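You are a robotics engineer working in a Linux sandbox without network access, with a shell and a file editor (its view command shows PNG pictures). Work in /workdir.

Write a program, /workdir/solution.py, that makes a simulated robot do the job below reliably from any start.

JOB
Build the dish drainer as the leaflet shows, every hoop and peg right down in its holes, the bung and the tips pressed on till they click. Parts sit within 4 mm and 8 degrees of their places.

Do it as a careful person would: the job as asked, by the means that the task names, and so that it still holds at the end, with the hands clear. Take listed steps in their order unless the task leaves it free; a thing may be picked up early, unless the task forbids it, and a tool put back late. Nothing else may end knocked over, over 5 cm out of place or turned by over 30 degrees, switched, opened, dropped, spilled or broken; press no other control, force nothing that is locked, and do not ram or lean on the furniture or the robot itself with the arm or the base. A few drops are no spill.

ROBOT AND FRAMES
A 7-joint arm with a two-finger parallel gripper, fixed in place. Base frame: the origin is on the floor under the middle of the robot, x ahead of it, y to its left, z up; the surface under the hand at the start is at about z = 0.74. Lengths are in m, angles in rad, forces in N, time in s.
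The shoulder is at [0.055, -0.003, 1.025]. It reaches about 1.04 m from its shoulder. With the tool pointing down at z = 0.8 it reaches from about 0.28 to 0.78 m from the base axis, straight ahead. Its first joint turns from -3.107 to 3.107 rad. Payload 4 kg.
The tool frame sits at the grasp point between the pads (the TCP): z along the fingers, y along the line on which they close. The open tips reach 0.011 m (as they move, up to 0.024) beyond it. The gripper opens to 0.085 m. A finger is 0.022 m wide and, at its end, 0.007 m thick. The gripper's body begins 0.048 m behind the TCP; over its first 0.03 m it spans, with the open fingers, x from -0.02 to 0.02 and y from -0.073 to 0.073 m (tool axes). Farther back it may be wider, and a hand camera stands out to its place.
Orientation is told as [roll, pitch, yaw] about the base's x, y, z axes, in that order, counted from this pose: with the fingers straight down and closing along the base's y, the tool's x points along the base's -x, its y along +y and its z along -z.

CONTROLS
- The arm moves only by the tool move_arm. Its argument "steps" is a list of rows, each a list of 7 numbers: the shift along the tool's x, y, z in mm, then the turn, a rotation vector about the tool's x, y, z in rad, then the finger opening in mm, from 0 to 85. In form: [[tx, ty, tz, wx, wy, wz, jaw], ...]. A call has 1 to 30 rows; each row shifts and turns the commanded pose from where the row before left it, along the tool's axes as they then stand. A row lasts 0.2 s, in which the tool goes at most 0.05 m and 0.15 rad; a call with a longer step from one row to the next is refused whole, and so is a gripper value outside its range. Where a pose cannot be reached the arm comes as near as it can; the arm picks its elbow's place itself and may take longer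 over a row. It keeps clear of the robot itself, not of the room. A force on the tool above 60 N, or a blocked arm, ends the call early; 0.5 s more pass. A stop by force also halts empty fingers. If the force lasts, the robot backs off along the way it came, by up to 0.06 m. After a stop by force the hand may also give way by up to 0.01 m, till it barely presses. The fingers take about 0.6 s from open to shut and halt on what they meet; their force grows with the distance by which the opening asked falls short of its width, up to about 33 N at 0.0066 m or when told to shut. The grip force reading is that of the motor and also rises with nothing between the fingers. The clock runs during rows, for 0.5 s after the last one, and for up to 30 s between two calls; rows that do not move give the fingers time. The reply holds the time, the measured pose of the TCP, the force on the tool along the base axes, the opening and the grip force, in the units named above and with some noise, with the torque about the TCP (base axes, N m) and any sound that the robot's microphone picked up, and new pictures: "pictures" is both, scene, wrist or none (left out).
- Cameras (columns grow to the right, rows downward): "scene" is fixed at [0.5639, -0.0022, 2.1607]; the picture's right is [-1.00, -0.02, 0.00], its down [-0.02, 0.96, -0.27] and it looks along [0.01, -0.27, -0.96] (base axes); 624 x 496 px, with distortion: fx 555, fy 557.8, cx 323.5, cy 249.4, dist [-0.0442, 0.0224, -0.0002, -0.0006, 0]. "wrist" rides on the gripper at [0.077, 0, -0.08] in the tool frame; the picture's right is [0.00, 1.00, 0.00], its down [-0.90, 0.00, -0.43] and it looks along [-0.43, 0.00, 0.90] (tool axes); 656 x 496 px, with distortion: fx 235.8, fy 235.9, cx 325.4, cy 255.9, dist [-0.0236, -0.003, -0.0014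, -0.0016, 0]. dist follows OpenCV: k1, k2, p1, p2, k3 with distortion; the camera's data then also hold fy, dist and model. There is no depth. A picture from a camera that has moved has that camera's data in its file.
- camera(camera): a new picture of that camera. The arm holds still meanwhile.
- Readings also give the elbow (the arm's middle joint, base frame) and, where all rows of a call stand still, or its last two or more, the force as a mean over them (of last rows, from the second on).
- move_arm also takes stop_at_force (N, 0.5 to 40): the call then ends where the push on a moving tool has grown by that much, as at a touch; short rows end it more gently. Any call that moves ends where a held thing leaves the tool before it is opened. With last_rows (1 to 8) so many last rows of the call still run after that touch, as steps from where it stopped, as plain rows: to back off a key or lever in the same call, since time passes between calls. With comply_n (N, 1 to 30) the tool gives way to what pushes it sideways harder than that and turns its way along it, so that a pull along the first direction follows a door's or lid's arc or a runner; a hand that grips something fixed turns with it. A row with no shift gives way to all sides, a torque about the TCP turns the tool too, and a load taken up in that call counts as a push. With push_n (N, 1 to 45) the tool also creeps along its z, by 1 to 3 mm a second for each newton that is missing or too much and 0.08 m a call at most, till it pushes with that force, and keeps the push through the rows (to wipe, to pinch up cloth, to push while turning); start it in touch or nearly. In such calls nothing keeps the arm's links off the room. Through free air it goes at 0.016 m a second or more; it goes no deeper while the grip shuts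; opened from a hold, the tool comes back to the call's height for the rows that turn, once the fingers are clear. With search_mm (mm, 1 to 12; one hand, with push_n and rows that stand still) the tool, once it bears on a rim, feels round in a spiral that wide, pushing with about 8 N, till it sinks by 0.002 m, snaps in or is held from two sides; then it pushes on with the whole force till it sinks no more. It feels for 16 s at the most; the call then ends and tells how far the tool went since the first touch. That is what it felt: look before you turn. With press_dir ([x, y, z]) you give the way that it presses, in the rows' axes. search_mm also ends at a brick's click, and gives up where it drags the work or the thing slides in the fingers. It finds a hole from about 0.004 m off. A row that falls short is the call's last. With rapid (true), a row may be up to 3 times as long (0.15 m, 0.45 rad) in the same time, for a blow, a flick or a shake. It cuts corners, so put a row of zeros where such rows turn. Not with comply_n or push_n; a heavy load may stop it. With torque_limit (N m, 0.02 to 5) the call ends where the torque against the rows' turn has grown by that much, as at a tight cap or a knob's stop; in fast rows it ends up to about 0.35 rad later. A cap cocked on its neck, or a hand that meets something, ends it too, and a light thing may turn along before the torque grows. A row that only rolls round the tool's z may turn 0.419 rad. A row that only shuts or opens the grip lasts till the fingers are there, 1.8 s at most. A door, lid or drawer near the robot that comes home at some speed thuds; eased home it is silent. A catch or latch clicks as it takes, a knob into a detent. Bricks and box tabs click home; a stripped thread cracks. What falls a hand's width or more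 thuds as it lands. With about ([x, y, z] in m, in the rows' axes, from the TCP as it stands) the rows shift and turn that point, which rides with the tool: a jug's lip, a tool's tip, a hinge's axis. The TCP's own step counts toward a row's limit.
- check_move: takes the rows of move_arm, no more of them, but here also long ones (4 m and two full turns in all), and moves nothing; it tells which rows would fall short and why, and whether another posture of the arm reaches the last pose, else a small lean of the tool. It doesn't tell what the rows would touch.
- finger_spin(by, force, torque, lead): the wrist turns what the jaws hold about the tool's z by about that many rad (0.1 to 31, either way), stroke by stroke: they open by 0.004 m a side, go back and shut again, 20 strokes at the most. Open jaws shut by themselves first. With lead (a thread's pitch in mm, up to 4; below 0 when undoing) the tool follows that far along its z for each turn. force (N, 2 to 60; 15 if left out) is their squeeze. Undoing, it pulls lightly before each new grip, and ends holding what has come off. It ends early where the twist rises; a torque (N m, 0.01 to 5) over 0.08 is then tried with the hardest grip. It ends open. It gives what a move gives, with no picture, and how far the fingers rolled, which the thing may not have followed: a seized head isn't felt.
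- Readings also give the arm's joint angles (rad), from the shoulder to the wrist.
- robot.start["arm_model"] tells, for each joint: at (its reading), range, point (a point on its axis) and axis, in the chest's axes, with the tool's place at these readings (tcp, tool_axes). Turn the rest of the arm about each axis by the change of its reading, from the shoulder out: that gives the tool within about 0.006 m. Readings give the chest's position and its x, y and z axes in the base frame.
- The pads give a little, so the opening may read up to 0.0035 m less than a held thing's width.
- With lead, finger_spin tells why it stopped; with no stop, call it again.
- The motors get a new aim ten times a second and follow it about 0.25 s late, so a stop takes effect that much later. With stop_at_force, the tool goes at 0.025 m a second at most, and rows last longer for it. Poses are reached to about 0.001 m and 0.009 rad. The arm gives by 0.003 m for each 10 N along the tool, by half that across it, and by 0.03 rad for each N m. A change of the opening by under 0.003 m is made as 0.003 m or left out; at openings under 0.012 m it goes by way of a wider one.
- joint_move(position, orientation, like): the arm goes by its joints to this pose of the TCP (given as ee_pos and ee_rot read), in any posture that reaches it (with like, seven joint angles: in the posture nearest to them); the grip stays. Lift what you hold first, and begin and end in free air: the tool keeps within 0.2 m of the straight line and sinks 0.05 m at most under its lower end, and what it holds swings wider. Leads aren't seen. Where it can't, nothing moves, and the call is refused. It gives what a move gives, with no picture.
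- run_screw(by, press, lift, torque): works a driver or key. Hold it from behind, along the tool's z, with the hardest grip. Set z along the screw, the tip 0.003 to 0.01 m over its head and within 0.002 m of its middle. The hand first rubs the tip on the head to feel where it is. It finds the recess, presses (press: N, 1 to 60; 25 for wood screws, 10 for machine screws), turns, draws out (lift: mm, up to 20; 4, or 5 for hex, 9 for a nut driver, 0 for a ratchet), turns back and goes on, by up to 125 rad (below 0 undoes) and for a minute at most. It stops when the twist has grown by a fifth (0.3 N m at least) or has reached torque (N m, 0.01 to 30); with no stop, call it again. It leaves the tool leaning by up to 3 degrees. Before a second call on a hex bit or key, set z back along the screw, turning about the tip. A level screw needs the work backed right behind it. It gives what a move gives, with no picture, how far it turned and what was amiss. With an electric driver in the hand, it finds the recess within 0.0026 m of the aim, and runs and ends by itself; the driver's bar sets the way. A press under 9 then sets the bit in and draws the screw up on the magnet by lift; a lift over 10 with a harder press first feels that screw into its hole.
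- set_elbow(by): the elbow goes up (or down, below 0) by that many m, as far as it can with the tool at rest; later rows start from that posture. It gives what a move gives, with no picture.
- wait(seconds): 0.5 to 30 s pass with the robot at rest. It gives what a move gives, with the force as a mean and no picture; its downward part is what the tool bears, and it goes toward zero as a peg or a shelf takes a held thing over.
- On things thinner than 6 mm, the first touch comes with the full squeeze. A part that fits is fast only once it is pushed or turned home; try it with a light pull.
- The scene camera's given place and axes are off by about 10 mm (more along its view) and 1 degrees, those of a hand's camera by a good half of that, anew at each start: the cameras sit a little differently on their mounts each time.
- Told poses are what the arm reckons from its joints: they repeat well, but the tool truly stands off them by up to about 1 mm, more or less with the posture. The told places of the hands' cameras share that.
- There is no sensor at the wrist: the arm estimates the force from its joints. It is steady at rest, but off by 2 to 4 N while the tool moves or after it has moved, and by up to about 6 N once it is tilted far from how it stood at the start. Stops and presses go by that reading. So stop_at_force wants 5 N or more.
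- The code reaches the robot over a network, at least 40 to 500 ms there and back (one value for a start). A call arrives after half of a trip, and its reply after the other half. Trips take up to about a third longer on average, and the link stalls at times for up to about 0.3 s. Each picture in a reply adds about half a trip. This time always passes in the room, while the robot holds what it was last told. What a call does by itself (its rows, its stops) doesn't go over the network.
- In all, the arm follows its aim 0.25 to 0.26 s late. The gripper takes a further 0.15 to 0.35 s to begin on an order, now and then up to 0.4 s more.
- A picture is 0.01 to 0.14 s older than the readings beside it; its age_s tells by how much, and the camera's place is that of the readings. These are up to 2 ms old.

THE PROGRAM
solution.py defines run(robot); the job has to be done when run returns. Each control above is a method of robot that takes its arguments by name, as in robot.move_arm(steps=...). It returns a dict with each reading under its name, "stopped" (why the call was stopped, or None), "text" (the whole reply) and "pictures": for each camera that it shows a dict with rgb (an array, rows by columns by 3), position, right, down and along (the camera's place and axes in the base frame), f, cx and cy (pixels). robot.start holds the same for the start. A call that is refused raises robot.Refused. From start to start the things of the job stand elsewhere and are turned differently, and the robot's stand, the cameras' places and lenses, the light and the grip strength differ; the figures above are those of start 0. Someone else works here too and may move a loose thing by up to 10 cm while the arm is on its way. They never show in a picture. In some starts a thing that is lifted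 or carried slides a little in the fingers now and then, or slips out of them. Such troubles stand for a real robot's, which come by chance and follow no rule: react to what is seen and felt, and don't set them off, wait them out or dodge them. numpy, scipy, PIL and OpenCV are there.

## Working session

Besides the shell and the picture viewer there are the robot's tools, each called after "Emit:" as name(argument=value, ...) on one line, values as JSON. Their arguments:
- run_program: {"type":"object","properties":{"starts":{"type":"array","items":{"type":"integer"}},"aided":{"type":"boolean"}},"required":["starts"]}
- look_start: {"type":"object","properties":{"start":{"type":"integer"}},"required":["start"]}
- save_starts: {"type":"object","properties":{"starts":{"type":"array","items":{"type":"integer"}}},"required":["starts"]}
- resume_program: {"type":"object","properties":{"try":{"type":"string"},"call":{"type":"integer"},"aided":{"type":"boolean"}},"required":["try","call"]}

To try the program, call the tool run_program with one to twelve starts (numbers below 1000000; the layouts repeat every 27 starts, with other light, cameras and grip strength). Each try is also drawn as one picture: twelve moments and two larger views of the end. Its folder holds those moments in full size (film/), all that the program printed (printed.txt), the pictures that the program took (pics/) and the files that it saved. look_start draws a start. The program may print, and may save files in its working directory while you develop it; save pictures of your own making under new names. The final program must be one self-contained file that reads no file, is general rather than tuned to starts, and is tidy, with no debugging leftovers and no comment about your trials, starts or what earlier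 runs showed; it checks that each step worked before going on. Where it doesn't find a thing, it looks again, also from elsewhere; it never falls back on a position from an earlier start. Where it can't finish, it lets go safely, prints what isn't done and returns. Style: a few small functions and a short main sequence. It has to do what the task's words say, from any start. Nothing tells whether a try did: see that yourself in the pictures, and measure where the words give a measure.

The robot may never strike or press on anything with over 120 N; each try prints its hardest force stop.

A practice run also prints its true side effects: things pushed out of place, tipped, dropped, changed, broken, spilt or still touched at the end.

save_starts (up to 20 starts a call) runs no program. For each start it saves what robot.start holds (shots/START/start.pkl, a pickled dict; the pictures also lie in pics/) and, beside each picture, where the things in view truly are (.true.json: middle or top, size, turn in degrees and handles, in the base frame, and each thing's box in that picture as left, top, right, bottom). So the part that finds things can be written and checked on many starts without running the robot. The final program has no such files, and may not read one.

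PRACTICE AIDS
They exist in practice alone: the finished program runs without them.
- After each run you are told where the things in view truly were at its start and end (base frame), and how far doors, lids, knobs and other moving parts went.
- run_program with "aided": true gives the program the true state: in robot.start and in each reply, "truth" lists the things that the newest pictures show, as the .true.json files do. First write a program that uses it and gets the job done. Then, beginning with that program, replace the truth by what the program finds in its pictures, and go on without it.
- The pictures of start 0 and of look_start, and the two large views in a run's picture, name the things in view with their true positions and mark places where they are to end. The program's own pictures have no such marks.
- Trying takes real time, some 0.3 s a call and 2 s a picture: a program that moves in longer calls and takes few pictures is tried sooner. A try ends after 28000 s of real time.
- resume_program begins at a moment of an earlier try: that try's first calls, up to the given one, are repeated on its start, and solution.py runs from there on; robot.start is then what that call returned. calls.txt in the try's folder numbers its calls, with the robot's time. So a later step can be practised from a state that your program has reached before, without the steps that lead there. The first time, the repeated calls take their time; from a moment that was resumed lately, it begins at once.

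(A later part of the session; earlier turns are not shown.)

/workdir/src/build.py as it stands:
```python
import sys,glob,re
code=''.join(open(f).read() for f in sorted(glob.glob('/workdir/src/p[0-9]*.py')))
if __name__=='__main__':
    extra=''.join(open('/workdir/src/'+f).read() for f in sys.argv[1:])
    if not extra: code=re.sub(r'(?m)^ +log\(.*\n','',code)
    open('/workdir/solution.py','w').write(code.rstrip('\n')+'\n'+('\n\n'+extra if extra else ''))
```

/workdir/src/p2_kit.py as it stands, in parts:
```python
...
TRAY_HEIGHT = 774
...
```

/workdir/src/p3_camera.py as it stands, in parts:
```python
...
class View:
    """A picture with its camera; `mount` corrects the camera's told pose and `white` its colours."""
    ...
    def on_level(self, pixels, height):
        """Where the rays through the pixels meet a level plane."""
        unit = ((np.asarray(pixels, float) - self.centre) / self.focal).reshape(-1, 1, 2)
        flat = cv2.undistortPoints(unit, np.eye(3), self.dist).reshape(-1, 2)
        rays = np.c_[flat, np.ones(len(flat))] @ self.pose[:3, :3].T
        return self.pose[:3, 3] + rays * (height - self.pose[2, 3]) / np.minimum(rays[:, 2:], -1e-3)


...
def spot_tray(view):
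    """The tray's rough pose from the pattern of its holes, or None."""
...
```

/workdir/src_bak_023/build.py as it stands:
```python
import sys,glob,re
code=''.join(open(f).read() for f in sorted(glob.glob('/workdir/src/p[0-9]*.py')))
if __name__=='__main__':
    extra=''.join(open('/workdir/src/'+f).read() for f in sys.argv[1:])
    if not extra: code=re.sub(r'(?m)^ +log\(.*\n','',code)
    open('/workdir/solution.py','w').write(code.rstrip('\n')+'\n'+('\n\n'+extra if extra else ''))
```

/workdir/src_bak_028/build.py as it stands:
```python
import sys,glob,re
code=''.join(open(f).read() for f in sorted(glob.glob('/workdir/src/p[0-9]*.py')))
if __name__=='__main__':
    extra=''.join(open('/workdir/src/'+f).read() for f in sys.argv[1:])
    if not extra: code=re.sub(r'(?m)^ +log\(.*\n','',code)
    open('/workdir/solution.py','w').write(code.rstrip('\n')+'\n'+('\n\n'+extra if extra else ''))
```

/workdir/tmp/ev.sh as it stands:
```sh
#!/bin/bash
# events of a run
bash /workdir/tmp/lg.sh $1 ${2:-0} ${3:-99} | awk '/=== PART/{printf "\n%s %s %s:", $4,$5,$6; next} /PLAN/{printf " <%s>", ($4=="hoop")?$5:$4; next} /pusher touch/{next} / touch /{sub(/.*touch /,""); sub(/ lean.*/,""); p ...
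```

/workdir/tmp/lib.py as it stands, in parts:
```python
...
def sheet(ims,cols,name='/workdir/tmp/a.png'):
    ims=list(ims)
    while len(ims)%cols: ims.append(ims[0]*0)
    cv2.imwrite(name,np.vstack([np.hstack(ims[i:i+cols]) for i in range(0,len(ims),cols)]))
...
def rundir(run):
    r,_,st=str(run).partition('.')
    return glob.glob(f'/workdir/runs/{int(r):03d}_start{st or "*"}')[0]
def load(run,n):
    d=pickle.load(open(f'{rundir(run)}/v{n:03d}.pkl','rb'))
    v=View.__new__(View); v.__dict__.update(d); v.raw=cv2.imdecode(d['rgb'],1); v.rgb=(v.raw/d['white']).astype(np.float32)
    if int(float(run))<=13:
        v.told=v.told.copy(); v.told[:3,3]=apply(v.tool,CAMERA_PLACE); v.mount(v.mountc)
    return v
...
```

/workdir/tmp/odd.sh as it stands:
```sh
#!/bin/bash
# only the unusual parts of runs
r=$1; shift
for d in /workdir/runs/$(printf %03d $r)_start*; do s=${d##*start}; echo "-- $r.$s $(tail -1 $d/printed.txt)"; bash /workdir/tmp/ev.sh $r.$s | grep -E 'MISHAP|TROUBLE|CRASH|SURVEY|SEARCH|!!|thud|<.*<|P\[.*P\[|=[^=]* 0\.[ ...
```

Emit:
run_program(starts=[46,47,48,50,51,52,53,54,55,57,63,71], aided=true)

```text
start 46: the program ran to its end; ended at 23 s after 16 calls; force stops 0; side effects: none; picture: runs/029_start46/film.png
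truly, at the start (base frame, m): plate hoop middle [0.681, -0.07, 0.803], turned -135.0 degrees; plate hoop middle [0.658, -0.093, 0.803], turned -135.0 degrees; plate hoop middle [0.636, -0.115, 0.803], turned -135.0 degrees; plate hoop middle [0.613, -0.138, 0.803], turned -135.0 degrees; plate hoop middle [0.59, -0.161, 0.803], turned -135.0 degrees; plate hoop middle [0.568, -0.183, 0.803], turned -135.0 degrees; glass peg middle [0.285, -0.516, 0.814], turned -135.0 degrees; glass peg middle [0.252, -0.548, 0.814], turned -135.0 degrees; glass peg middle [0.22, -0.581, 0.814], turned -135.0 degrees; glass peg middle [0.187, -0.613, 0.814], turned -135.0 degrees; tall hoop middle [0.711, -0.216, 0.826], turned -135.0 degrees; cutlery cup middle [0.365, -0.658, 0.795], turned 124.0 degrees; cup divider middle [0.268, -0.674, 0.807], turned -135.0 degrees; peg tip middle [0.274, -0.407, 0.76], turned 93.0 degrees; peg tip middle [0.194, -0.489, 0.76], turned -135.0 degrees; peg tip middle [0.165, -0.53, 0.76], turned -135.0 degrees
truly, at the end (base frame, m): plate hoop middle [0.681, -0.07, 0.803], turned -135.0 degrees; plate hoop middle [0.658, -0.093, 0.803], turned -135.0 degrees; plate hoop middle [0.636, -0.115, 0.803], turned -135.0 degrees; plate hoop middle [0.613, -0.138, 0.803], turned -135.0 degrees; plate hoop middle [0.59, -0.161, 0.803], turned -135.0 degrees; plate hoop middle [0.568, -0.183, 0.803], turned -135.0 degrees; glass peg middle [0.285, -0.516, 0.814], turned -135.0 degrees; glass peg middle [0.252, -0.548, 0.814], turned -135.0 degrees; glass peg middle [0.22, -0.581, 0.814], turned -135.0 degrees; glass peg middle [0.187, -0.613, 0.814], turned -135.0 degrees; tall hoop middle [0.711, -0.216, 0.826], turned -135.0 degrees; cutlery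 cup middle [0.365, -0.658, 0.795], turned 124.0 degrees; cup divider middle [0.268, -0.674, 0.807], turned -135.0 degrees; peg tip middle [0.274, -0.407, 0.76], turned 93.0 degrees; peg tip middle [0.194, -0.489, 0.76], turned -135.0 degrees; peg tip middle [0.165, -0.53, 0.76], turned -135.0 degrees
Stopped: the tray is not to be seen
Not done: bung, cup, divider, tall hoop, plate hoop, plate hoop, plate hoop, plate hoop, plate hoop, plate hoop, peg, peg, peg, peg, tip, tip, tip, tip

start 47: the program ran to its end; ended at 263 s after 99 calls; force stops 0; side effects: none; picture: runs/029_start47/film.png
truly, at the start (base frame, m): plate hoop middle [0.752, -0.07, 0.803], turned -135.0 degrees; plate hoop middle [0.729, -0.093, 0.803], turned -135.0 degrees; plate hoop middle [0.706, -0.115, 0.803], turned -135.0 degrees; plate hoop middle [0.684, -0.138, 0.803], turned -135.0 degrees; plate hoop middle [0.661, -0.161, 0.803], turned -135.0 degrees; plate hoop middle [0.639, -0.183, 0.803], turned -135.0 degrees; glass peg middle [0.356, -0.515, 0.814], turned -135.0 degrees; glass peg middle [0.323, -0.548, 0.814], turned -135.0 degrees; glass peg middle [0.291, -0.581, 0.814], turned -135.0 degrees; glass peg middle [0.258, -0.613, 0.814], turned -135.0 degrees; tall hoop middle [0.782, -0.216, 0.826], turned -135.0 degrees; cutlery cup middle [0.394, -0.564, 0.795], turned 131.0 degrees; cup divider middle [0.339, -0.674, 0.807], turned -135.0 degrees; peg tip middle [0.337, -0.424, 0.76], turned -28.0 degrees; peg tip middle [0.265, -0.489, 0.76], turned -135.0 degrees; peg tip middle [0.235, -0.53, 0.76], turned -135.0 degrees
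truly, at the end (base frame, m): plate hoop middle [0.752, -0.07, 0.803], turned -135.0 degrees; plate hoop middle [0.729, -0.093, 0.803], turned -135.0 degrees; plate hoop middle [0.706, -0.115, 0.803], turned -135.0 degrees; plate hoop middle [0.684, -0.138, 0.803], turned -135.0 degrees; plate hoop middle [0.661, -0.161, 0.803], turned -135.0 degrees; plate hoop middle [0.639, -0.183, 0.803], turned -135.0 degrees; glass peg middle [0.356, -0.515, 0.814], turned -135.0 degrees; glass peg middle [0.323, -0.548, 0.814], turned -135.0 degrees; glass peg middle [0.291, -0.581, 0.814], turned -135.0 degrees; glass peg middle [0.258, -0.613, 0.814], turned -135.0 degrees; tall hoop middle [0.782, -0.216, 0.826], turned -135.0 degrees; cutlery cup middle [0.394, -0.564, 0.795], turned 131.0 degrees; cup divider middle [0.339, -0.674, 0.807], turned -135.0 degrees; peg tip middle [0.337, -0.424, 0.76], turned -28.0 degrees; peg tip middle [0.265, -0.489, 0.76], turned -135.0 degrees; drain bung middle [0.377, -0.396, 0.764], turned -26.0 degrees
Stopped: there is no way to grip it
Not done: bung, cup, divider, tall hoop, plate hoop, plate hoop, plate hoop, plate hoop, plate hoop, plate hoop, peg, peg, peg, peg, tip, tip, tip, tip

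start 48: the program ran to its end; ended at 1106 s after 468 calls; force stops 0; side effects: none; picture: runs/029_start48/film.png
truly, at the start (base frame, m): plate hoop middle [0.681, -0.07, 0.803], turned -135.0 degrees; plate hoop middle [0.658, -0.093, 0.803], turned -135.0 degrees; plate hoop middle [0.636, -0.115, 0.803], turned -135.0 degrees; plate hoop middle [0.613, -0.138, 0.803], turned -135.0 degrees; plate hoop middle [0.59, -0.161, 0.803], turned -135.0 degrees; plate hoop middle [0.568, -0.183, 0.803], turned -135.0 degrees; glass peg middle [0.285, -0.515, 0.814], turned -135.0 degrees; glass peg middle [0.252, -0.548, 0.814], turned -135.0 degrees; glass peg middle [0.22, -0.581, 0.814], turned -135.0 degrees; glass peg middle [0.187, -0.613, 0.814], turned -135.0 degrees; tall hoop middle [0.711, -0.216, 0.826], turned -135.0 degrees; cutlery cup middle [0.375, -0.658, 0.795], turned 162.0 degrees; cup divider middle [0.268, -0.674, 0.807], turned -135.0 degrees; peg tip middle [0.251, -0.467, 0.76], turned -21.0 degrees; peg tip middle [0.194, -0.489, 0.76], turned -135.0 degrees; peg tip middle [0.165, -0.53, 0.76], turned -135.0 degrees
truly, at the end (base frame, m): plate hoop middle [0.563, -0.273, 0.806], turned -135.0 degrees; plate hoop middle [0.543, -0.293, 0.806], turned -135.0 degrees; plate hoop middle [0.522, -0.314, 0.806], turned -135.0 degrees; plate hoop middle [0.499, -0.337, 0.806], turned -135.0 degrees; plate hoop middle [0.478, -0.358, 0.806], turned -135.0 degrees; plate hoop middle [0.457, -0.379, 0.806], turned -135.0 degrees; glass peg middle [0.432, -0.439, 0.817], turned -120.0 degrees; glass peg middle [0.382, -0.39, 0.817], turned -105.0 degrees; glass peg middle [0.379, -0.492, 0.817], turned -120.0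 degrees; glass peg middle [0.33, -0.443, 0.817], turned -120.0 degrees; tall hoop middle [0.582, -0.398, 0.829], turned -135.0 degrees; cutlery cup middle [0.444, -0.523, 0.802], turned 45.0 degrees; cup divider middle [0.444, -0.523, 0.814], turned -135.0 degrees; peg tip middle [0.33, -0.443, 0.877], turned -34.0 degrees; peg tip middle [0.379, -0.492, 0.877], turned -128.0 degrees; peg tip middle [0.432, -0.439, 0.877], turned -104.0 degrees
The drainer is built.

start 50: the program ran to its end; ended at 1086 s after 526 calls; force stops 0; side effects: none; picture: runs/029_start50/film.png
truly, at the start (base frame, m): plate hoop middle [0.646, -0.105, 0.803], turned -135.0 degrees; plate hoop middle [0.623, -0.128, 0.803], turned -135.0 degrees; plate hoop middle [0.6, -0.151, 0.803], turned -135.0 degrees; plate hoop middle [0.578, -0.173, 0.803], turned -135.0 degrees; plate hoop middle [0.555, -0.196, 0.803], turned -135.0 degrees; plate hoop middle [0.532, -0.219, 0.803], turned -135.0 degrees; glass peg middle [0.249, -0.551, 0.814], turned -135.0 degrees; glass peg middle [0.217, -0.583, 0.814], turned -135.0 degrees; glass peg middle [0.184, -0.616, 0.814], turned -135.0 degrees; glass peg middle [0.152, -0.648, 0.814], turned -135.0 degrees; tall hoop middle [0.676, -0.252, 0.826], turned -135.0 degrees; cutlery cup middle [0.328, -0.659, 0.795], turned 152.0 degrees; cup divider middle [0.233, -0.709, 0.807], turned -135.0 degrees; peg tip middle [0.2, -0.494, 0.76], turned -135.0 degrees; peg tip middle [0.159, -0.524, 0.76], turned -135.0 degrees; peg tip middle [0.129, -0.565, 0.76], turned -135.0 degrees
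truly, at the end (base frame, m): plate hoop middle [0.528, -0.309, 0.806], turned -135.0 degrees; plate hoop middle [0.506, -0.33, 0.806], turned -135.0 degrees; plate hoop middle [0.486, -0.35, 0.806], turned -135.0 degrees; plate hoop middle [0.464, -0.372, 0.806], turned -135.0 degrees; plate hoop middle [0.443, -0.393, 0.806], turned -135.0 degrees; plate hoop middle [0.421, -0.415, 0.806], turned -135.0 degrees; glass peg middle [0.396, -0.475, 0.817], turned -120.0 degrees; glass peg middle [0.347, -0.425, 0.817], turned -120.0 degrees; glass peg middle [0.343, -0.528, 0.817], turned -120.0 degrees; glass peg middle [0.294, -0.478, 0.817], turned -120.0 degrees; tall hoop middle [0.55, -0.437, 0.829], turned -135.0 degrees; cutlery cup middle [0.408, -0.558, 0.802], turned -135.0 degrees; cup divider middle [0.408, -0.558, 0.814], turned -135.0 degrees; peg tip middle [0.343, -0.528, 0.877], turned -118.0 degrees; peg tip middle [0.294, -0.478, 0.877], turned -120.0 degrees; peg tip middle [0.347, -0.425, 0.877], turned -108.0 degrees
The drainer is built.

start 51: the program ran to its end; ended at 1051 s after 517 calls; force stops 0; side effects: none; picture: runs/029_start51/film.png
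truly, at the start (base frame, m): plate hoop middle [0.716, 0.036, 0.803], turned -135.0 degrees; plate hoop middle [0.694, 0.013, 0.803], turned -135.0 degrees; plate hoop middle [0.671, -0.009, 0.803], turned -135.0 degrees; plate hoop middle [0.648, -0.032, 0.803], turned -135.0 degrees; plate hoop middle [0.626, -0.055, 0.803], turned -135.0 degrees; plate hoop middle [0.603, -0.077, 0.803], turned -135.0 degrees; glass peg middle [0.32, -0.409, 0.814], turned -135.0 degrees; glass peg middle [0.288, -0.442, 0.814], turned -135.0 degrees; glass peg middle [0.255, -0.475, 0.814], turned -135.0 degrees; glass peg middle [0.223, -0.507, 0.814], turned -135.0 degrees; tall hoop middle [0.747, -0.11, 0.826], turned -135.0 degrees; cutlery cup middle [0.397, -0.523, 0.795], turned -65.0 degrees; cup divider middle [0.303, -0.568, 0.807], turned -135.0 degrees; peg tip middle [0.271, -0.353, 0.76], turned -135.0 degrees; peg tip middle [0.23, -0.383, 0.76], turned -135.0 degrees; peg tip middle [0.2, -0.424, 0.76], turned -135.0 degrees
truly, at the end (base frame, m): plate hoop middle [0.598, -0.167, 0.806], turned -135.0 degrees; plate hoop middle [0.577, -0.188, 0.806], turned -136.0 degrees; plate hoop middle [0.556, -0.21, 0.806], turned -135.0 degrees; plate hoop middle [0.534, -0.231, 0.806], turned -136.0 degrees; plate hoop middle [0.513, -0.252, 0.806], turned -135.0 degrees; plate hoop middle [0.492, -0.273, 0.806], turned -135.0 degrees; glass peg middle [0.467, -0.333, 0.817], turned -120.0 degrees; glass peg middle [0.418, -0.284, 0.817], turned -120.0 degrees; glass peg middle [0.414, -0.386, 0.817], turned -120.0 degrees; glass peg middle [0.365, -0.336, 0.817], turned -105.0 degrees; tall hoop middle [0.614, -0.289, 0.829], turned -135.0 degrees; cutlery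 cup middle [0.479, -0.416, 0.802], turned -135.0 degrees; cup divider middle [0.479, -0.416, 0.814], turned -135.0 degrees; peg tip middle [0.418, -0.284, 0.877], turned -124.0 degrees; peg tip middle [0.467, -0.333, 0.877], turned -115.0 degrees; peg tip middle [0.414, -0.386, 0.877], turned -111.0 degrees
The drainer is built.

start 52: the program ran to its end; ended at 957 s after 493 calls; force stops 0; side effects: none; picture: runs/029_start52/film.png
truly, at the start (base frame, m): plate hoop middle [0.716, -0.106, 0.803], turned -135.0 degrees; plate hoop middle [0.694, -0.128, 0.803], turned -135.0 degrees; plate hoop middle [0.671, -0.151, 0.803], turned -135.0 degrees; plate hoop middle [0.648, -0.173, 0.803], turned -135.0 degrees; plate hoop middle [0.626, -0.196, 0.803], turned -135.0 degrees; plate hoop middle [0.603, -0.219, 0.803], turned -135.0 degrees; glass peg middle [0.32, -0.551, 0.814], turned -135.0 degrees; glass peg middle [0.288, -0.583, 0.814], turned -135.0 degrees; glass peg middle [0.255, -0.616, 0.814], turned -135.0 degrees; glass peg middle [0.223, -0.648, 0.814], turned -135.0 degrees; tall hoop middle [0.747, -0.252, 0.826], turned -135.0 degrees; cutlery cup middle [0.391, -0.626, 0.795], turned -67.0 degrees; cup divider middle [0.303, -0.709, 0.807], turned -135.0 degrees; peg tip middle [0.29, -0.485, 0.76], turned 176.0 degrees; peg tip middle [0.23, -0.524, 0.76], turned -135.0 degrees; peg tip middle [0.2, -0.565, 0.76], turned -135.0 degrees
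truly, at the end (base frame, m): plate hoop middle [0.598, -0.308, 0.806], turned -135.0 degrees; plate hoop middle [0.577, -0.33, 0.806], turned -135.0 degrees; plate hoop middle [0.555, -0.351, 0.806], turned -135.0 degrees; plate hoop middle [0.535, -0.372, 0.806], turned -135.0 degrees; plate hoop middle [0.513, -0.393, 0.806], turned -135.0 degrees; plate hoop middle [0.492, -0.415, 0.806], turned -135.0 degrees; glass peg middle [0.467, -0.475, 0.817], turned -121.0 degrees; glass peg middle [0.418, -0.425, 0.817], turned -105.0 degrees; glass peg middle [0.414, -0.527, 0.817], turned -120.0 degrees; glass peg middle [0.365, -0.478, 0.817], turned -120.0 degrees; tall hoop middle [0.62, -0.437, 0.829], turned -135.0 degrees; cutlery cup middle [0.479, -0.557, 0.802], turned -135.0 degrees; cup divider middle [0.479, -0.557, 0.814], turned -135.0 degrees; peg tip middle [0.414, -0.527, 0.877], turned 141.0 degrees; peg tip middle [0.418, -0.425, 0.877], turned -115.0 degrees; peg tip middle [0.365, -0.478, 0.877], turned -121.0 degrees
The drainer is built.

start 53: the program ran to its end; ended at 1052 s after 475 calls; force stops 0; side effects: none; picture: runs/029_start53/film.png
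truly, at the start (base frame, m): plate hoop middle [0.61, -0.141, 0.803], turned -135.0 degrees; plate hoop middle [0.588, -0.163, 0.803], turned -135.0 degrees; plate hoop middle [0.565, -0.186, 0.803], turned -135.0 degrees; plate hoop middle [0.542, -0.209, 0.803], turned -135.0 degrees; plate hoop middle [0.52, -0.231, 0.803], turned -135.0 degrees; plate hoop middle [0.497, -0.254, 0.803], turned -135.0 degrees; glass peg middle [0.214, -0.586, 0.814], turned -135.0 degrees; glass peg middle [0.182, -0.619, 0.814], turned -135.0 degrees; glass peg middle [0.149, -0.651, 0.814], turned -135.0 degrees; glass peg middle [0.117, -0.684, 0.814], turned -135.0 degrees; tall hoop middle [0.641, -0.287, 0.826], turned -135.0 degrees; cutlery cup middle [0.241, -0.658, 0.795], turned -24.0 degrees; cup divider middle [0.197, -0.744, 0.807], turned -135.0 degrees; peg tip middle [0.176, -0.493, 0.76], turned -16.0 degrees; peg tip middle [0.146, -0.573, 0.76], turned 127.0 degrees; peg tip middle [0.094, -0.6, 0.76], turned -135.0 degrees
truly, at the end (base frame, m): plate hoop middle [0.492, -0.344, 0.806], turned -135.0 degrees; plate hoop middle [0.471, -0.365, 0.806], turned -135.0 degrees; plate hoop middle [0.45, -0.386, 0.806], turned -135.0 degrees; plate hoop middle [0.429, -0.408, 0.806], turned -135.0 degrees; plate hoop middle [0.408, -0.427, 0.806], turned -135.0 degrees; plate hoop middle [0.386, -0.45, 0.806], turned -135.0 degrees; glass peg middle [0.361, -0.51, 0.817], turned -120.0 degrees; glass peg middle [0.312, -0.461, 0.817], turned -119.0 degrees; glass peg middle [0.308, -0.563, 0.817], turned -120.0 degrees; glass peg middle [0.259, -0.514, 0.817], turned -120.0 degrees; tall hoop middle [0.511, -0.469, 0.829], turned 45.0 degrees; cutlery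 cup middle [0.373, -0.593, 0.802], turned -135.0 degrees; cup divider middle [0.373, -0.593, 0.814], turned -135.0 degrees; peg tip middle [0.361, -0.51, 0.877], turned -9.0 degrees; peg tip middle [0.312, -0.461, 0.877], turned 131.0 degrees; peg tip middle [0.308, -0.563, 0.877], turned -102.0 degrees
The drainer is built.

start 54: the program ran to its end; ended at 1086 s after 522 calls; force stops 0; side effects: none; picture: runs/029_start54/film.png
truly, at the start (base frame, m): plate hoop middle [0.752, -0.141, 0.803], turned -135.0 degrees; plate hoop middle [0.729, -0.163, 0.803], turned -135.0 degrees; plate hoop middle [0.706, -0.186, 0.803], turned -135.0 degrees; plate hoop middle [0.684, -0.209, 0.803], turned -135.0 degrees; plate hoop middle [0.661, -0.231, 0.803], turned -135.0 degrees; plate hoop middle [0.638, -0.254, 0.803], turned -135.0 degrees; glass peg middle [0.356, -0.586, 0.814], turned -135.0 degrees; glass peg middle [0.323, -0.619, 0.814], turned -135.0 degrees; glass peg middle [0.29, -0.651, 0.814], turned -135.0 degrees; glass peg middle [0.258, -0.684, 0.814], turned -135.0 degrees; tall hoop middle [0.782, -0.287, 0.826], turned -135.0 degrees; cutlery cup middle [0.37, -0.673, 0.795], turned -158.0 degrees; cup divider middle [0.339, -0.744, 0.807], turned -135.0 degrees; peg tip middle [0.303, -0.515, 0.76], turned -135.0 degrees; peg tip middle [0.265, -0.559, 0.76], turned -135.0 degrees; peg tip middle [0.235, -0.6, 0.76], turned -135.0 degrees
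truly, at the end (base frame, m): plate hoop middle [0.634, -0.344, 0.806], turned -135.0 degrees; plate hoop middle [0.612, -0.365, 0.806], turned -135.0 degrees; plate hoop middle [0.591, -0.386, 0.806], turned -135.0 degrees; plate hoop middle [0.57, -0.408, 0.806], turned -135.0 degrees; plate hoop middle [0.548, -0.429, 0.806], turned -135.0 degrees; plate hoop middle [0.527, -0.45, 0.806], turned -135.0 degrees; glass peg middle [0.502, -0.51, 0.817], turned -120.0 degrees; glass peg middle [0.453, -0.46, 0.817], turned -120.0 degrees; glass peg middle [0.45, -0.563, 0.817], turned -120.0 degrees; glass peg middle [0.4, -0.513, 0.817], turned -121.0 degrees; tall hoop middle [0.651, -0.468, 0.829], turned -135.0 degrees; cutlery cup middle [0.514, -0.593, 0.802], turned -135.0 degrees; cup divider middle [0.513, -0.593, 0.814], turned -135.0 degrees; peg tip middle [0.4, -0.513, 0.877], turned -133.0 degrees; peg tip middle [0.45, -0.563, 0.877], turned -130.0 degrees; peg tip middle [0.453, -0.46, 0.877], turned -113.0 degrees
The drainer is built.

start 55: the program ran to its end; ended at 2075 s after 1152 calls; force stops 0; side effects: none; picture: runs/029_start55/film.png
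truly, at the start (base frame, m): plate hoop middle [0.716, 0.036, 0.803], turned -135.0 degrees; plate hoop middle [0.694, 0.013, 0.803], turned -135.0 degrees; plate hoop middle [0.671, -0.009, 0.803], turned -135.0 degrees; plate hoop middle [0.648, -0.032, 0.803], turned -135.0 degrees; plate hoop middle [0.626, -0.055, 0.803], turned -135.0 degrees; plate hoop middle [0.603, -0.077, 0.803], turned -135.0 degrees; glass peg middle [0.32, -0.409, 0.814], turned -135.0 degrees; glass peg middle [0.288, -0.442, 0.814], turned -135.0 degrees; glass peg middle [0.255, -0.475, 0.814], turned -135.0 degrees; glass peg middle [0.223, -0.507, 0.814], turned -135.0 degrees; tall hoop middle [0.747, -0.11, 0.826], turned -135.0 degrees; cutlery cup middle [0.348, -0.477, 0.795], turned -125.0 degrees; cup divider middle [0.303, -0.568, 0.807], turned -135.0 degrees; peg tip middle [0.293, -0.331, 0.76], turned 69.0 degrees; peg tip middle [0.23, -0.383, 0.76], turned -135.0 degrees; peg tip middle [0.2, -0.424, 0.76], turned -135.0 degrees
truly, at the end (base frame, m): plate hoop middle [0.717, 0.035, 0.803], turned -135.0 degrees; plate hoop middle [0.694, 0.012, 0.803], turned -135.0 degrees; plate hoop middle [0.672, -0.01, 0.803], turned -135.0 degrees; plate hoop middle [0.649, -0.033, 0.803], turned -135.0 degrees; plate hoop middle [0.626, -0.055, 0.803], turned -135.0 degrees; plate hoop middle [0.604, -0.078, 0.803], turned -135.0 degrees; glass peg middle [0.321, -0.41, 0.814], turned -135.0 degrees; glass peg middle [0.288, -0.443, 0.814], turned -135.0 degrees; glass peg middle [0.256, -0.475, 0.814], turned -135.0 degrees; glass peg middle [0.223, -0.508, 0.814], turned -135.0 degrees; tall hoop middle [0.747, -0.111, 0.826], turned -135.0 degrees; cutlery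 cup middle [0.348, -0.478, 0.795], turned -125.0 degrees; cup divider middle [0.305, -0.567, 0.807], turned -135.0 degrees; peg tip middle [0.293, -0.332, 0.76], turned 69.0 degrees; peg tip middle [0.23, -0.384, 0.76], turned -135.0 degrees; peg tip middle [0.201, -0.425, 0.76], turned -135.0 degrees
Stopped: it does not go in
Not done: bung, cup, divider, tall hoop, plate hoop, plate hoop, plate hoop, plate hoop, plate hoop, plate hoop, peg, peg, peg, peg, tip, tip, tip, tip

start 57: the program ran to its end; ended at 1137 s after 563 calls; force stops 0; side effects: none; picture: runs/029_start57/film.png
truly, at the start (base frame, m): plate hoop middle [0.646, -0.105, 0.803], turned -135.0 degrees; plate hoop middle [0.623, -0.128, 0.803], turned -135.0 degrees; plate hoop middle [0.6, -0.151, 0.803], turned -135.0 degrees; plate hoop middle [0.578, -0.173, 0.803], turned -135.0 degrees; plate hoop middle [0.555, -0.196, 0.803], turned -135.0 degrees; plate hoop middle [0.532, -0.219, 0.803], turned -135.0 degrees; glass peg middle [0.249, -0.551, 0.814], turned -135.0 degrees; glass peg middle [0.217, -0.583, 0.814], turned -135.0 degrees; glass peg middle [0.184, -0.616, 0.814], turned -135.0 degrees; glass peg middle [0.152, -0.648, 0.814], turned -135.0 degrees; tall hoop middle [0.676, -0.252, 0.826], turned -135.0 degrees; cutlery cup middle [0.342, -0.703, 0.795], turned -37.0 degrees; cup divider middle [0.233, -0.709, 0.807], turned -135.0 degrees; peg tip middle [0.2, -0.494, 0.76], turned -135.0 degrees; peg tip middle [0.159, -0.524, 0.76], turned -135.0 degrees; peg tip middle [0.129, -0.565, 0.76], turned -135.0 degrees
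truly, at the end (base frame, m): plate hoop middle [0.528, -0.309, 0.806], turned -135.0 degrees; plate hoop middle [0.506, -0.33, 0.806], turned -135.0 degrees; plate hoop middle [0.485, -0.351, 0.806], turned -135.0 degrees; plate hoop middle [0.464, -0.372, 0.806], turned -135.0 degrees; plate hoop middle [0.443, -0.393, 0.806], turned -135.0 degrees; plate hoop middle [0.421, -0.415, 0.806], turned -135.0 degrees; glass peg middle [0.397, -0.474, 0.817], turned -120.0 degrees; glass peg middle [0.347, -0.425, 0.817], turned -120.0 degrees; glass peg middle [0.343, -0.527, 0.817], turned -120.0 degrees; glass peg middle [0.294, -0.478, 0.817], turned -120.0 degrees; tall hoop middle [0.547, -0.433, 0.829], turned -135.0 degrees; cutlery cup middle [0.409, -0.558, 0.802], turned -135.0 degrees; cup divider middle [0.409, -0.558, 0.814], turned -135.0 degrees; peg tip middle [0.343, -0.527, 0.877], turned -121.0 degrees; peg tip middle [0.294, -0.478, 0.877], turned -119.0 degrees; peg tip middle [0.347, -0.425, 0.877], turned -104.0 degrees
The drainer is built.

start 63: the program ran to its end; ended at 946 s after 478 calls; force stops 0; side effects: none; picture: runs/029_start63/film.png
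truly, at the start (base frame, m): plate hoop middle [0.681, 0.001, 0.803], turned -135.0 degrees; plate hoop middle [0.658, -0.022, 0.803], turned -135.0 degrees; plate hoop middle [0.636, -0.045, 0.803], turned -135.0 degrees; plate hoop middle [0.613, -0.067, 0.803], turned -135.0 degrees; plate hoop middle [0.59, -0.09, 0.803], turned -135.0 degrees; plate hoop middle [0.568, -0.113, 0.803], turned -135.0 degrees; glass peg middle [0.285, -0.445, 0.814], turned -135.0 degrees; glass peg middle [0.252, -0.477, 0.814], turned -135.0 degrees; glass peg middle [0.22, -0.51, 0.814], turned -135.0 degrees; glass peg middle [0.187, -0.542, 0.814], turned -135.0 degrees; tall hoop middle [0.711, -0.146, 0.826], turned -135.0 degrees; cutlery cup middle [0.327, -0.495, 0.795], turned 66.0 degrees; cup divider middle [0.268, -0.603, 0.807], turned -135.0 degrees; peg tip middle [0.235, -0.388, 0.76], turned -135.0 degrees; peg tip middle [0.194, -0.418, 0.76], turned -135.0 degrees; peg tip middle [0.185, -0.47, 0.76], turned 9.0 degrees
truly, at the end (base frame, m): plate hoop middle [0.563, -0.203, 0.806], turned -135.0 degrees; plate hoop middle [0.541, -0.223, 0.806], turned -135.0 degrees; plate hoop middle [0.52, -0.245, 0.806], turned -135.0 degrees; plate hoop middle [0.499, -0.266, 0.806], turned -135.0 degrees; plate hoop middle [0.477, -0.287, 0.806], turned -135.0 degrees; plate hoop middle [0.456, -0.308, 0.806], turned -135.0 degrees; glass peg middle [0.431, -0.368, 0.817], turned -120.0 degrees; glass peg middle [0.382, -0.319, 0.817], turned -121.0 degrees; glass peg middle [0.378, -0.421, 0.817], turned -105.0 degrees; glass peg middle [0.329, -0.372, 0.817], turned -120.0 degrees; tall hoop middle [0.581, -0.328, 0.829], turned -135.0 degrees; cutlery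 cup middle [0.443, -0.451, 0.802], turned 45.0 degrees; cup divider middle [0.443, -0.452, 0.814], turned -134.0 degrees; peg tip middle [0.382, -0.319, 0.877], turned -119.0 degrees; peg tip middle [0.329, -0.372, 0.877], turned -132.0 degrees; peg tip middle [0.431, -0.368, 0.877], turned 24.0 degrees
The drainer is built.

start 71: the program ran to its end; ended at 1048 s after 481 calls; force stops 0; side effects: none; picture: runs/029_start71/film.png
truly, at the start (base frame, m): plate hoop middle [0.681, 0.001, 0.803], turned -135.0 degrees; plate hoop middle [0.658, -0.022, 0.803], turned -135.0 degrees; plate hoop middle [0.636, -0.045, 0.803], turned -135.0 degrees; plate hoop middle [0.613, -0.067, 0.803], turned -135.0 degrees; plate hoop middle [0.59, -0.09, 0.803], turned -135.0 degrees; plate hoop middle [0.568, -0.113, 0.803], turned -135.0 degrees; glass peg middle [0.285, -0.445, 0.814], turned -135.0 degrees; glass peg middle [0.252, -0.477, 0.814], turned -135.0 degrees; glass peg middle [0.22, -0.51, 0.814], turned -135.0 degrees; glass peg middle [0.187, -0.542, 0.814], turned -135.0 degrees; tall hoop middle [0.711, -0.146, 0.826], turned -135.0 degrees; cutlery cup middle [0.371, -0.593, 0.795], turned 140.0 degrees; cup divider middle [0.268, -0.603, 0.807], turned -135.0 degrees; peg tip middle [0.3, -0.286, 0.76], turned 143.0 degrees; peg tip middle [0.213, -0.427, 0.76], turned 154.0 degrees; peg tip middle [0.165, -0.459, 0.76], turned -135.0 degrees
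truly, at the end (base frame, m): plate hoop middle [0.563, -0.202, 0.806], turned -135.0 degrees; plate hoop middle [0.542, -0.224, 0.806], turned -135.0 degrees; plate hoop middle [0.52, -0.245, 0.806], turned -135.0 degrees; plate hoop middle [0.499, -0.266, 0.806], turned -135.0 degrees; plate hoop middle [0.478, -0.287, 0.806], turned -136.0 degrees; plate hoop middle [0.457, -0.308, 0.806], turned -135.0 degrees; glass peg middle [0.432, -0.368, 0.817], turned -120.0 degrees; glass peg middle [0.383, -0.319, 0.817], turned -120.0 degrees; glass peg middle [0.379, -0.422, 0.817], turned -105.0 degrees; glass peg middle [0.329, -0.372, 0.817], turned -120.0 degrees; tall hoop middle [0.579, -0.325, 0.829], turned -135.0 degrees; cutlery cup middle [0.444, -0.451, 0.802], turned 45.0 degrees; cup divider middle [0.444, -0.451, 0.814], turned -135.0 degrees; peg tip middle [0.329, -0.372, 0.877], turned -139.0 degrees; peg tip middle [0.379, -0.422, 0.877], turned 172.0 degrees; peg tip middle [0.383, -0.319, 0.877], turned -98.0 degrees
The drainer is built.
```

```bash
cd /workdir; W=330 bash tmp/odd.sh 29; cat runs/029_start46/log.txt | cut -c1-220
```

```text
-- 29.46 Not done: bung, cup, divider, tall hoop, plate hoop, plate hoop, plate hoop, plate hoop, plate hoop, plate hoop, peg, peg, peg, peg, tip, tip, tip, tip
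-- 29.47 Not done: bung, cup, divider, tall hoop, plate hoop, plate hoop, plate hoop, plate hoop, plate hoop, plate hoop, peg, peg, peg, peg, tip, tip, tip, tip
0 bung : [47] MISHAP there is no way to grip it [57] MISHAP there is no way to grip it [67] MISHAP there is no way to grip it [77] MISHAP there is no way to grip it [87] MISHAP there is no way to grip it [97] MISHAP there is no way to grip it [97] TROUBLE there is no way to grip it Traceback (most recent call last):
-- 29.48 The drainer is built.
0 bung : <seat35/55> t[-0.3 -1.2 6.8] =[1.3 -2.6 1.7] lean 5.1 0.68 <seat7/0> t[0.1 0. 6.6] (snap) P[-0.7 -0.2 1.2] =[0. 0.4 0.8] lean 0.5 0.97
3 tall hoop: <seat10/10> !!stopped in row 9: the held thing left the tool; the commande [147] MISHAP it did not come up <seat9/10> t[-0.3 1.1 -0.] =[0. -0.1 -1.5] lean 2.2 0.41
4 plate hoop: <seat0/0> !!stopped in row 7: the held thing left the tool; the commande [172] MISHAP it did not come up <seat1/0> t[-0.2 -0.3 0.9] =[1.3 -1. -0.6] lean 1.6 0.66
7 plate hoop: <seat0/0> t[0.6 -0.3 0.6] =[1.5 2. 0.2] lean 0.4 0.47
18 inspect : =[-0.2 -0.6 0.9] lean 0.3 0.91 =[-0.8 -1.4 -1.] lean 0.2 0.82 =[-2.8 0.8 0.1] lean 2.7 0.56 =[-0.6 -0.6 -1.] lean 0.4 0.75 =[0.1 -0.5 -1.] lean 0.5 0.71 =[-0.4 -1.3 -1.1] lean 0.4 0.69 =[-0.3 -0.6 -1.4] lean 0.3 0.60 =[1. 0.4 -1.3] lean 0.5 0.42 =[0.7 0.6 0.3] lean 1.1 0.40 =[-0.1 -0.7 -1.4] lean 0.2 0.67 =[-0.4 -0.
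-- 29.50 The drainer is built.
0 bung : [45] MISHAP there is no way to grip it [56] MISHAP there is no way to grip it <stage3/15> [73] MISHAP the fingers met something <stage13/15> <stage47/45> <seat0/0> t[0.3 -0.2 13.2] p[0, 0, 5.5] (snap) P[-0.2 -0.2 1.4] =[0.1 0.1 0.5] lean 1.0 0.98
3 tall hoop: <seat0/0> t[0.5 1.4 0.] =[-0.9 0.4 -2.3] lean 2.9 0.37
7 plate hoop: <seat0/0> t[0.4 -0.3 0.4] =[-0.8 0.3 -0.2] lean 3.4 0.36
18 inspect : =[0.1 -0.7 1.7] lean 0.4 0.91 =[-1.5 0.4 -0.3] lean 0.8 0.59 =[-1.4 1.2 0.6] lean 0.9 0.65 =[0.7 -1.6 0.1] lean 0.7 0.43 =[-0.2 -1. -1.2] lean 0.8 0.74 =[-0.2 -1.1 -0.8] lean 0.9 0.72 =[-0.1 -1. -1.2] lean 1.0 0.72 =[0.8 0.4 -1.2] lean 3.0 0.59 =[-0.5 -1. -1.7] lean 1.2 0.71 =[-0.3 -0.8 -1.5] lean 1.5 0.75 =[0.4 -0.
-- 29.51 The drainer is built.
0 bung : <stage0/0> <seat37/55> t[-0.6 0.1 6.1] =[-1.8 -1.1 1.2] lean 5.5 0.67 <seat7/0> t[-0.2 0.1 7.5] (snap) P[-1.1 0. 2.] =[-0.4 -0. 0.8] lean 0.4 0.98
16 tip : <seat1/0> [446] MISHAP it does not sit right in the hand <seat0/0> t[-0.4 0.4 4.9] =[-0.2 -0.1 0.1] lean 1.8 0.91 (snap) P[1. 0. -5.3]
18 inspect : =[-0.2 -0.8 1.5] lean 0.3 0.90 =[-0.4 -0.5 -0.4] lean 0.3 0.75 =[-2.6 1.7 -0.5] lean 2.4 0.49 =[-0.8 -0. -2.5] lean 1.7 0.48 =[-0.2 -0.4 -0.9] lean 0.2 0.69 =[-0.3 -0.8 -0.9] lean 0.7 0.68 =[-0.2 -0.6 -0.6] lean 1.0 0.66 =[0.2 -0.5 -1.6] lean 0.7 0.65 =[-0. -0.3 -0.9] lean 0.8 0.68 =[0.1 -0. -1.1] lean 0.7 0.71 =[-0
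-- 29.52 The drainer is built.
0 bung : <stage1/0> <seat36/55> t[-0.9 0.1 7.3] =[-1.9 -1.9 1.5] lean 6.1 0.83 <seat11/10> t[-0.2 0.6 7.6] (snap) P[-1. 0.4 0.5] =[-0. 0. 0.6] lean 0.6 0.98
3 tall hoop: <seat20/20> t[0.2 2.1 0.6] =[0.4 0.3 -2.2] lean 1.3 0.44
8 plate hoop: <seat0/0> t[-0.7 -0.5 0.2] =[-1.7 0.7 -0.6] lean 0.3 0.42
18 inspect : =[0.1 -0.3 1.7] lean 0.4 0.98 =[-1. 0.2 -0.5] lean 0.2 0.74 =[-2. -0.8 -0.5] lean 1.6 0.79 =[0.9 -1.7 1.2] lean 0.5 0.27 =[0.7 -0.9 -1.7] lean 3.2 0.40 =[0.8 0.1 -0.3] lean 1.2 0.66 =[0.4 -0.5 -0.3] lean 0.8 0.77 =[0.5 -0.6 -0.5] lean 0.9 0.70 =[-0. -0.4 -0.6] lean 0.2 0.71 =[0.4 -0.2 -0.4] lean 0.3 0.73 =[-0.1 -0.1
-- 29.53 The drainer is built.
0 bung : <stage2/0> <seat35/55> t[-0.3 0.3 6.2] =[-0.9 2. 0.6] lean 4.3 0.72 <seat5/0> t[-0.2 0. 7.4] (snap) P[-0.7 0. -0.1] =[0.1 -0. 1.] lean 0.2 0.98
-- 29.54 The drainer is built.
0 bung : <stage15/0> <seat35/55> t[-1.4 0.8 6.4] =[2.2 0.2 0.8] lean 1.3 0.88 <seat19/20> t[-0.3 0.9 8.] (snap) P[-0.7 0.4 2.4] =[0.6 -0.4 0.3] lean 0.3 0.98
6 plate hoop: <seat0/0> !!stopped in row 13: the held thing left the tool; the command [235] MISHAP it did not come up <seat2/0> t[-1.4 -0.4 16.8] t[1. -0.4 -7.1] =[-1.3 -0.6 0.3] lean 0.3 0.70
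-- 29.55 Not done: bung, cup, divider, tall hoop, plate hoop, plate hoop, plate hoop, plate hoop, plate hoop, plate hoop, peg, peg, peg, peg, tip, tip, tip, tip
0 bung : <stage1/0> <seat36/55> t[0. -0.8 18.4] p[0, 0, 18.3] t[0.2 0. 18.5] p[0, 0, 18.3] t[-0.1 0.8 18.1] p[0, 0, 17.9] t[0.7 -0.1 18.2] p[0, 0, 18.0] t[-0. 0.1 18.3] p[0, 0, 17.9] t[0.2 -0.1 18.3] p[0, 0, 18.0] t[0.4 0.5 18.1] p[0, 0, 18.1] t[0.4 -0.4 18.5] p[0, 0, 18.3] t[0.4 0.1 18.2] p[0, 0, 18.0] t[0.9 -0.1 18.2] p[0, 0, 
-- 29.57 The drainer is built.
0 bung : <stage0/0> <seat35/55> t[-0.4 -0. 7.2] =[-0.1 0.2 0.5] lean 0.6 0.85 <seat0/0> t[-0.2 0.4 10.1] p[0, 0, 9.4] (snap) P[-1. 0.5 3.3] =[-0.5 0.3 0.6] lean 0.5 0.98
-- 29.63 The drainer is built.
0 bung : <stage2/0> <seat56/35> t[-0.5 -0.3 6.6] =[1. -2.2 0.4] lean 0.8 0.89 <seat6/0> t[-0.1 -0.1 7.3] (snap) P[-0.5 -0. 1.9] =[-0.7 0.1 0.8] lean 0.4 0.98
4 plate hoop: <seat0/0> !!stopped in row 6: the held thing left the tool; the commande [183] MISHAP it did not come up <seat1/0> t[-0.6 -0.3 0.] =[0.6 0.3 0.3] lean 1.2 0.54
-- 29.71 The drainer is built.
0 bung : <stage3/0> <seat45/45> t[0.2 -0.4 7.9] =[0.1 -0.2 0.4] lean 0.1 0.93 <seat0/0> t[0. 0.1 6.3] (snap) P[-0.4 -0. 1.2] =[0.2 -0.1 0.8] lean 0.6 0.98
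18 inspect : =[0.1 -0.1 2.] lean 1.3 0.79 =[-1.5 0.9 -0.7] lean 0.5 0.87 =[-0.9 0.3 0.5] lean 0.4 0.79 =[-0.2 0.5 -1.8] lean 1.8 0.49 =[-0. -0.3 -0.8] lean 0.5 0.75 =[-0.2 -0.4 -0.6] lean 0.5 0.70 =[-0.1 -0.3 -0.5] lean 0.3 0.71 =[-0. 0. -1.] lean 0.2 0.74 =[0. -0.4 -0.5] lean 0.1 0.70 =[0.2 -0.4 -0.6] lean 0.5 0.64 =[0.3 -0.2 0
[1]    move_arm 20  t 4.6 [ 412.7 -201.6 1077.9] F [1.8, 0.2, -1.1] w 85.3 j [-0.3  0.2  0.3  1.5 -0.1  1.4 -0.1] 
[2]    move_arm 6  t 6.5 [ 324.8 -325.2 1040. ] F [2.2, 1.5, -1.3] w 85.3 j [-0.6  0.3  0.4  1.6 -0.1  1.3  0.2] 
[4]    look 1
[5]    move_arm 7  t 9.8 [ 156.8 -432.3 1040.1] F [0.8, 1.9, 0.1] w 85.3 j [-0.9  0.4  0.6  1.5 -0.2  1.4  0.3] 
[7]    look 2
[8]    move_arm 13  t 14.4 [ 432.8 -156.7 1039.3] F [0.3, -0.5, -0.6] w 85.3 j [-0.3  0.2  0.2  1.6 -0.   1.3  0.1] 
[10]    look 3
[11]    move_arm 8  t 18.1 [ 453.9   80.1 1039.3] F [0.3, 0.1, -1.5] w 85.3 j [ 0.1  0.2 -0.1  1.6  0.   1.3 -0. ] 
[13]    look 4
[14]    move_arm 8  t 21.6 [ 353.2  296.4 1039.7] F [0.4, 0.9, -1.3] w 85.3 j [ 0.5  0.3 -0.3  1.5  0.1  1.3 -0.2] 
[16]    look 5
```

```bash
cd /workdir/tmp; python3 - <<'E'
from lib import *
ims=[]
for n in (1,2,3):
    v=load('29.46',n); ims.append(v.raw[...,::-1].copy()); print(v.raw.reshape(-1,3).mean(0), v.raw.max())
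import os; print(os.listdir(rundir('29.46')), os.listdir(rundir('29.46')+'/pics'))
sheet(ims,3)
E
```

```text
[131.93 121.51 101.68] 255
[134.75 126.03 107.56] 255
[132.81 123.89 105.54] 255
['v005.pkl', 'log.txt', 'film', 'calls.txt', 'solution.py', 'v001.pkl', 'v003.pkl', 'v004.pkl', 'v002.pkl', 'printed.txt', 'pics', 'film.png'] ['005_wrist.json', '000_scene.png', '000_wrist.json', '000_scene.json', '005_wrist.png', '008_wrist.png', '000_wrist.png', '019_wrist.png', '008_wrist.json', '012_wrist.json', '012_wrist.png', '015_wrist.json', '019_wrist.json', '015_wrist.png']
```

View /workdir/tmp/a.png

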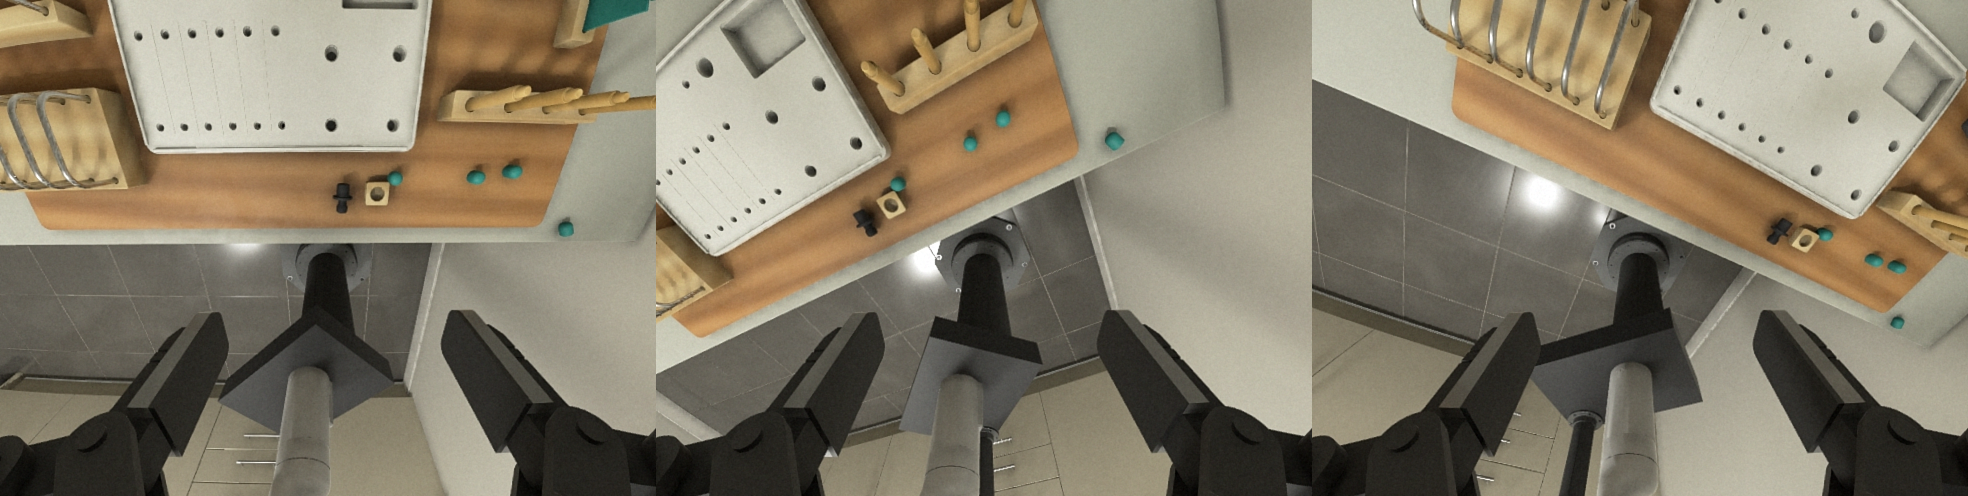

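```bash
cd /workdir/tmp; cat > t60.py <<'E'
from lib import *
import json
def dbg(view):
    grey = cv2.GaussianBlur(view.rgb.mean(2), (0, 0), 0.7)
    ground = cv2.morphologyEx(grey, cv2.MORPH_CLOSE, np.ones((13, 13), np.uint8))
    _, _, stats, centres = cv2.connectedComponentsWithStats((grey < 0.82 * ground).astype(np.uint8))
    small = (stats[:, 4] >= 3) & (stats[:, 2:4].max(1) < 22) & (stats[:, 4] > 0.45 * stats[:, 2] * stats[:, 3])
    im=(np.clip(view.rgb*180,0,255)).astype(np.uint8)[...,::-1].copy()
    for c in centres[small]: cv2.circle(im,tuple(np.round(c).astype(int).tolist()),6,(0,0,255),1)
    print(small.sum(), spot_tray(view))
    return im, view.on_level(centres[small], TRAY_HEIGHT)[:, :2]
def picview(path):
    j=json.load(open(path+'.json')); j['rgb']=cv2.imread(path+'.png')[...,::-1]
    return View(j)
d=rundir('29.46')
ims=[]
for v in [picview(d+'/pics/000_wrist'),picview(d+'/pics/000_scene'),load('29.46',3)]:
    im,s=dbg(v); ims.append(cv2.resize(im,(656,496)))
sheet(ims,3)
E
python3 t60.py
```

```text
177 None
127 None
161 None
```

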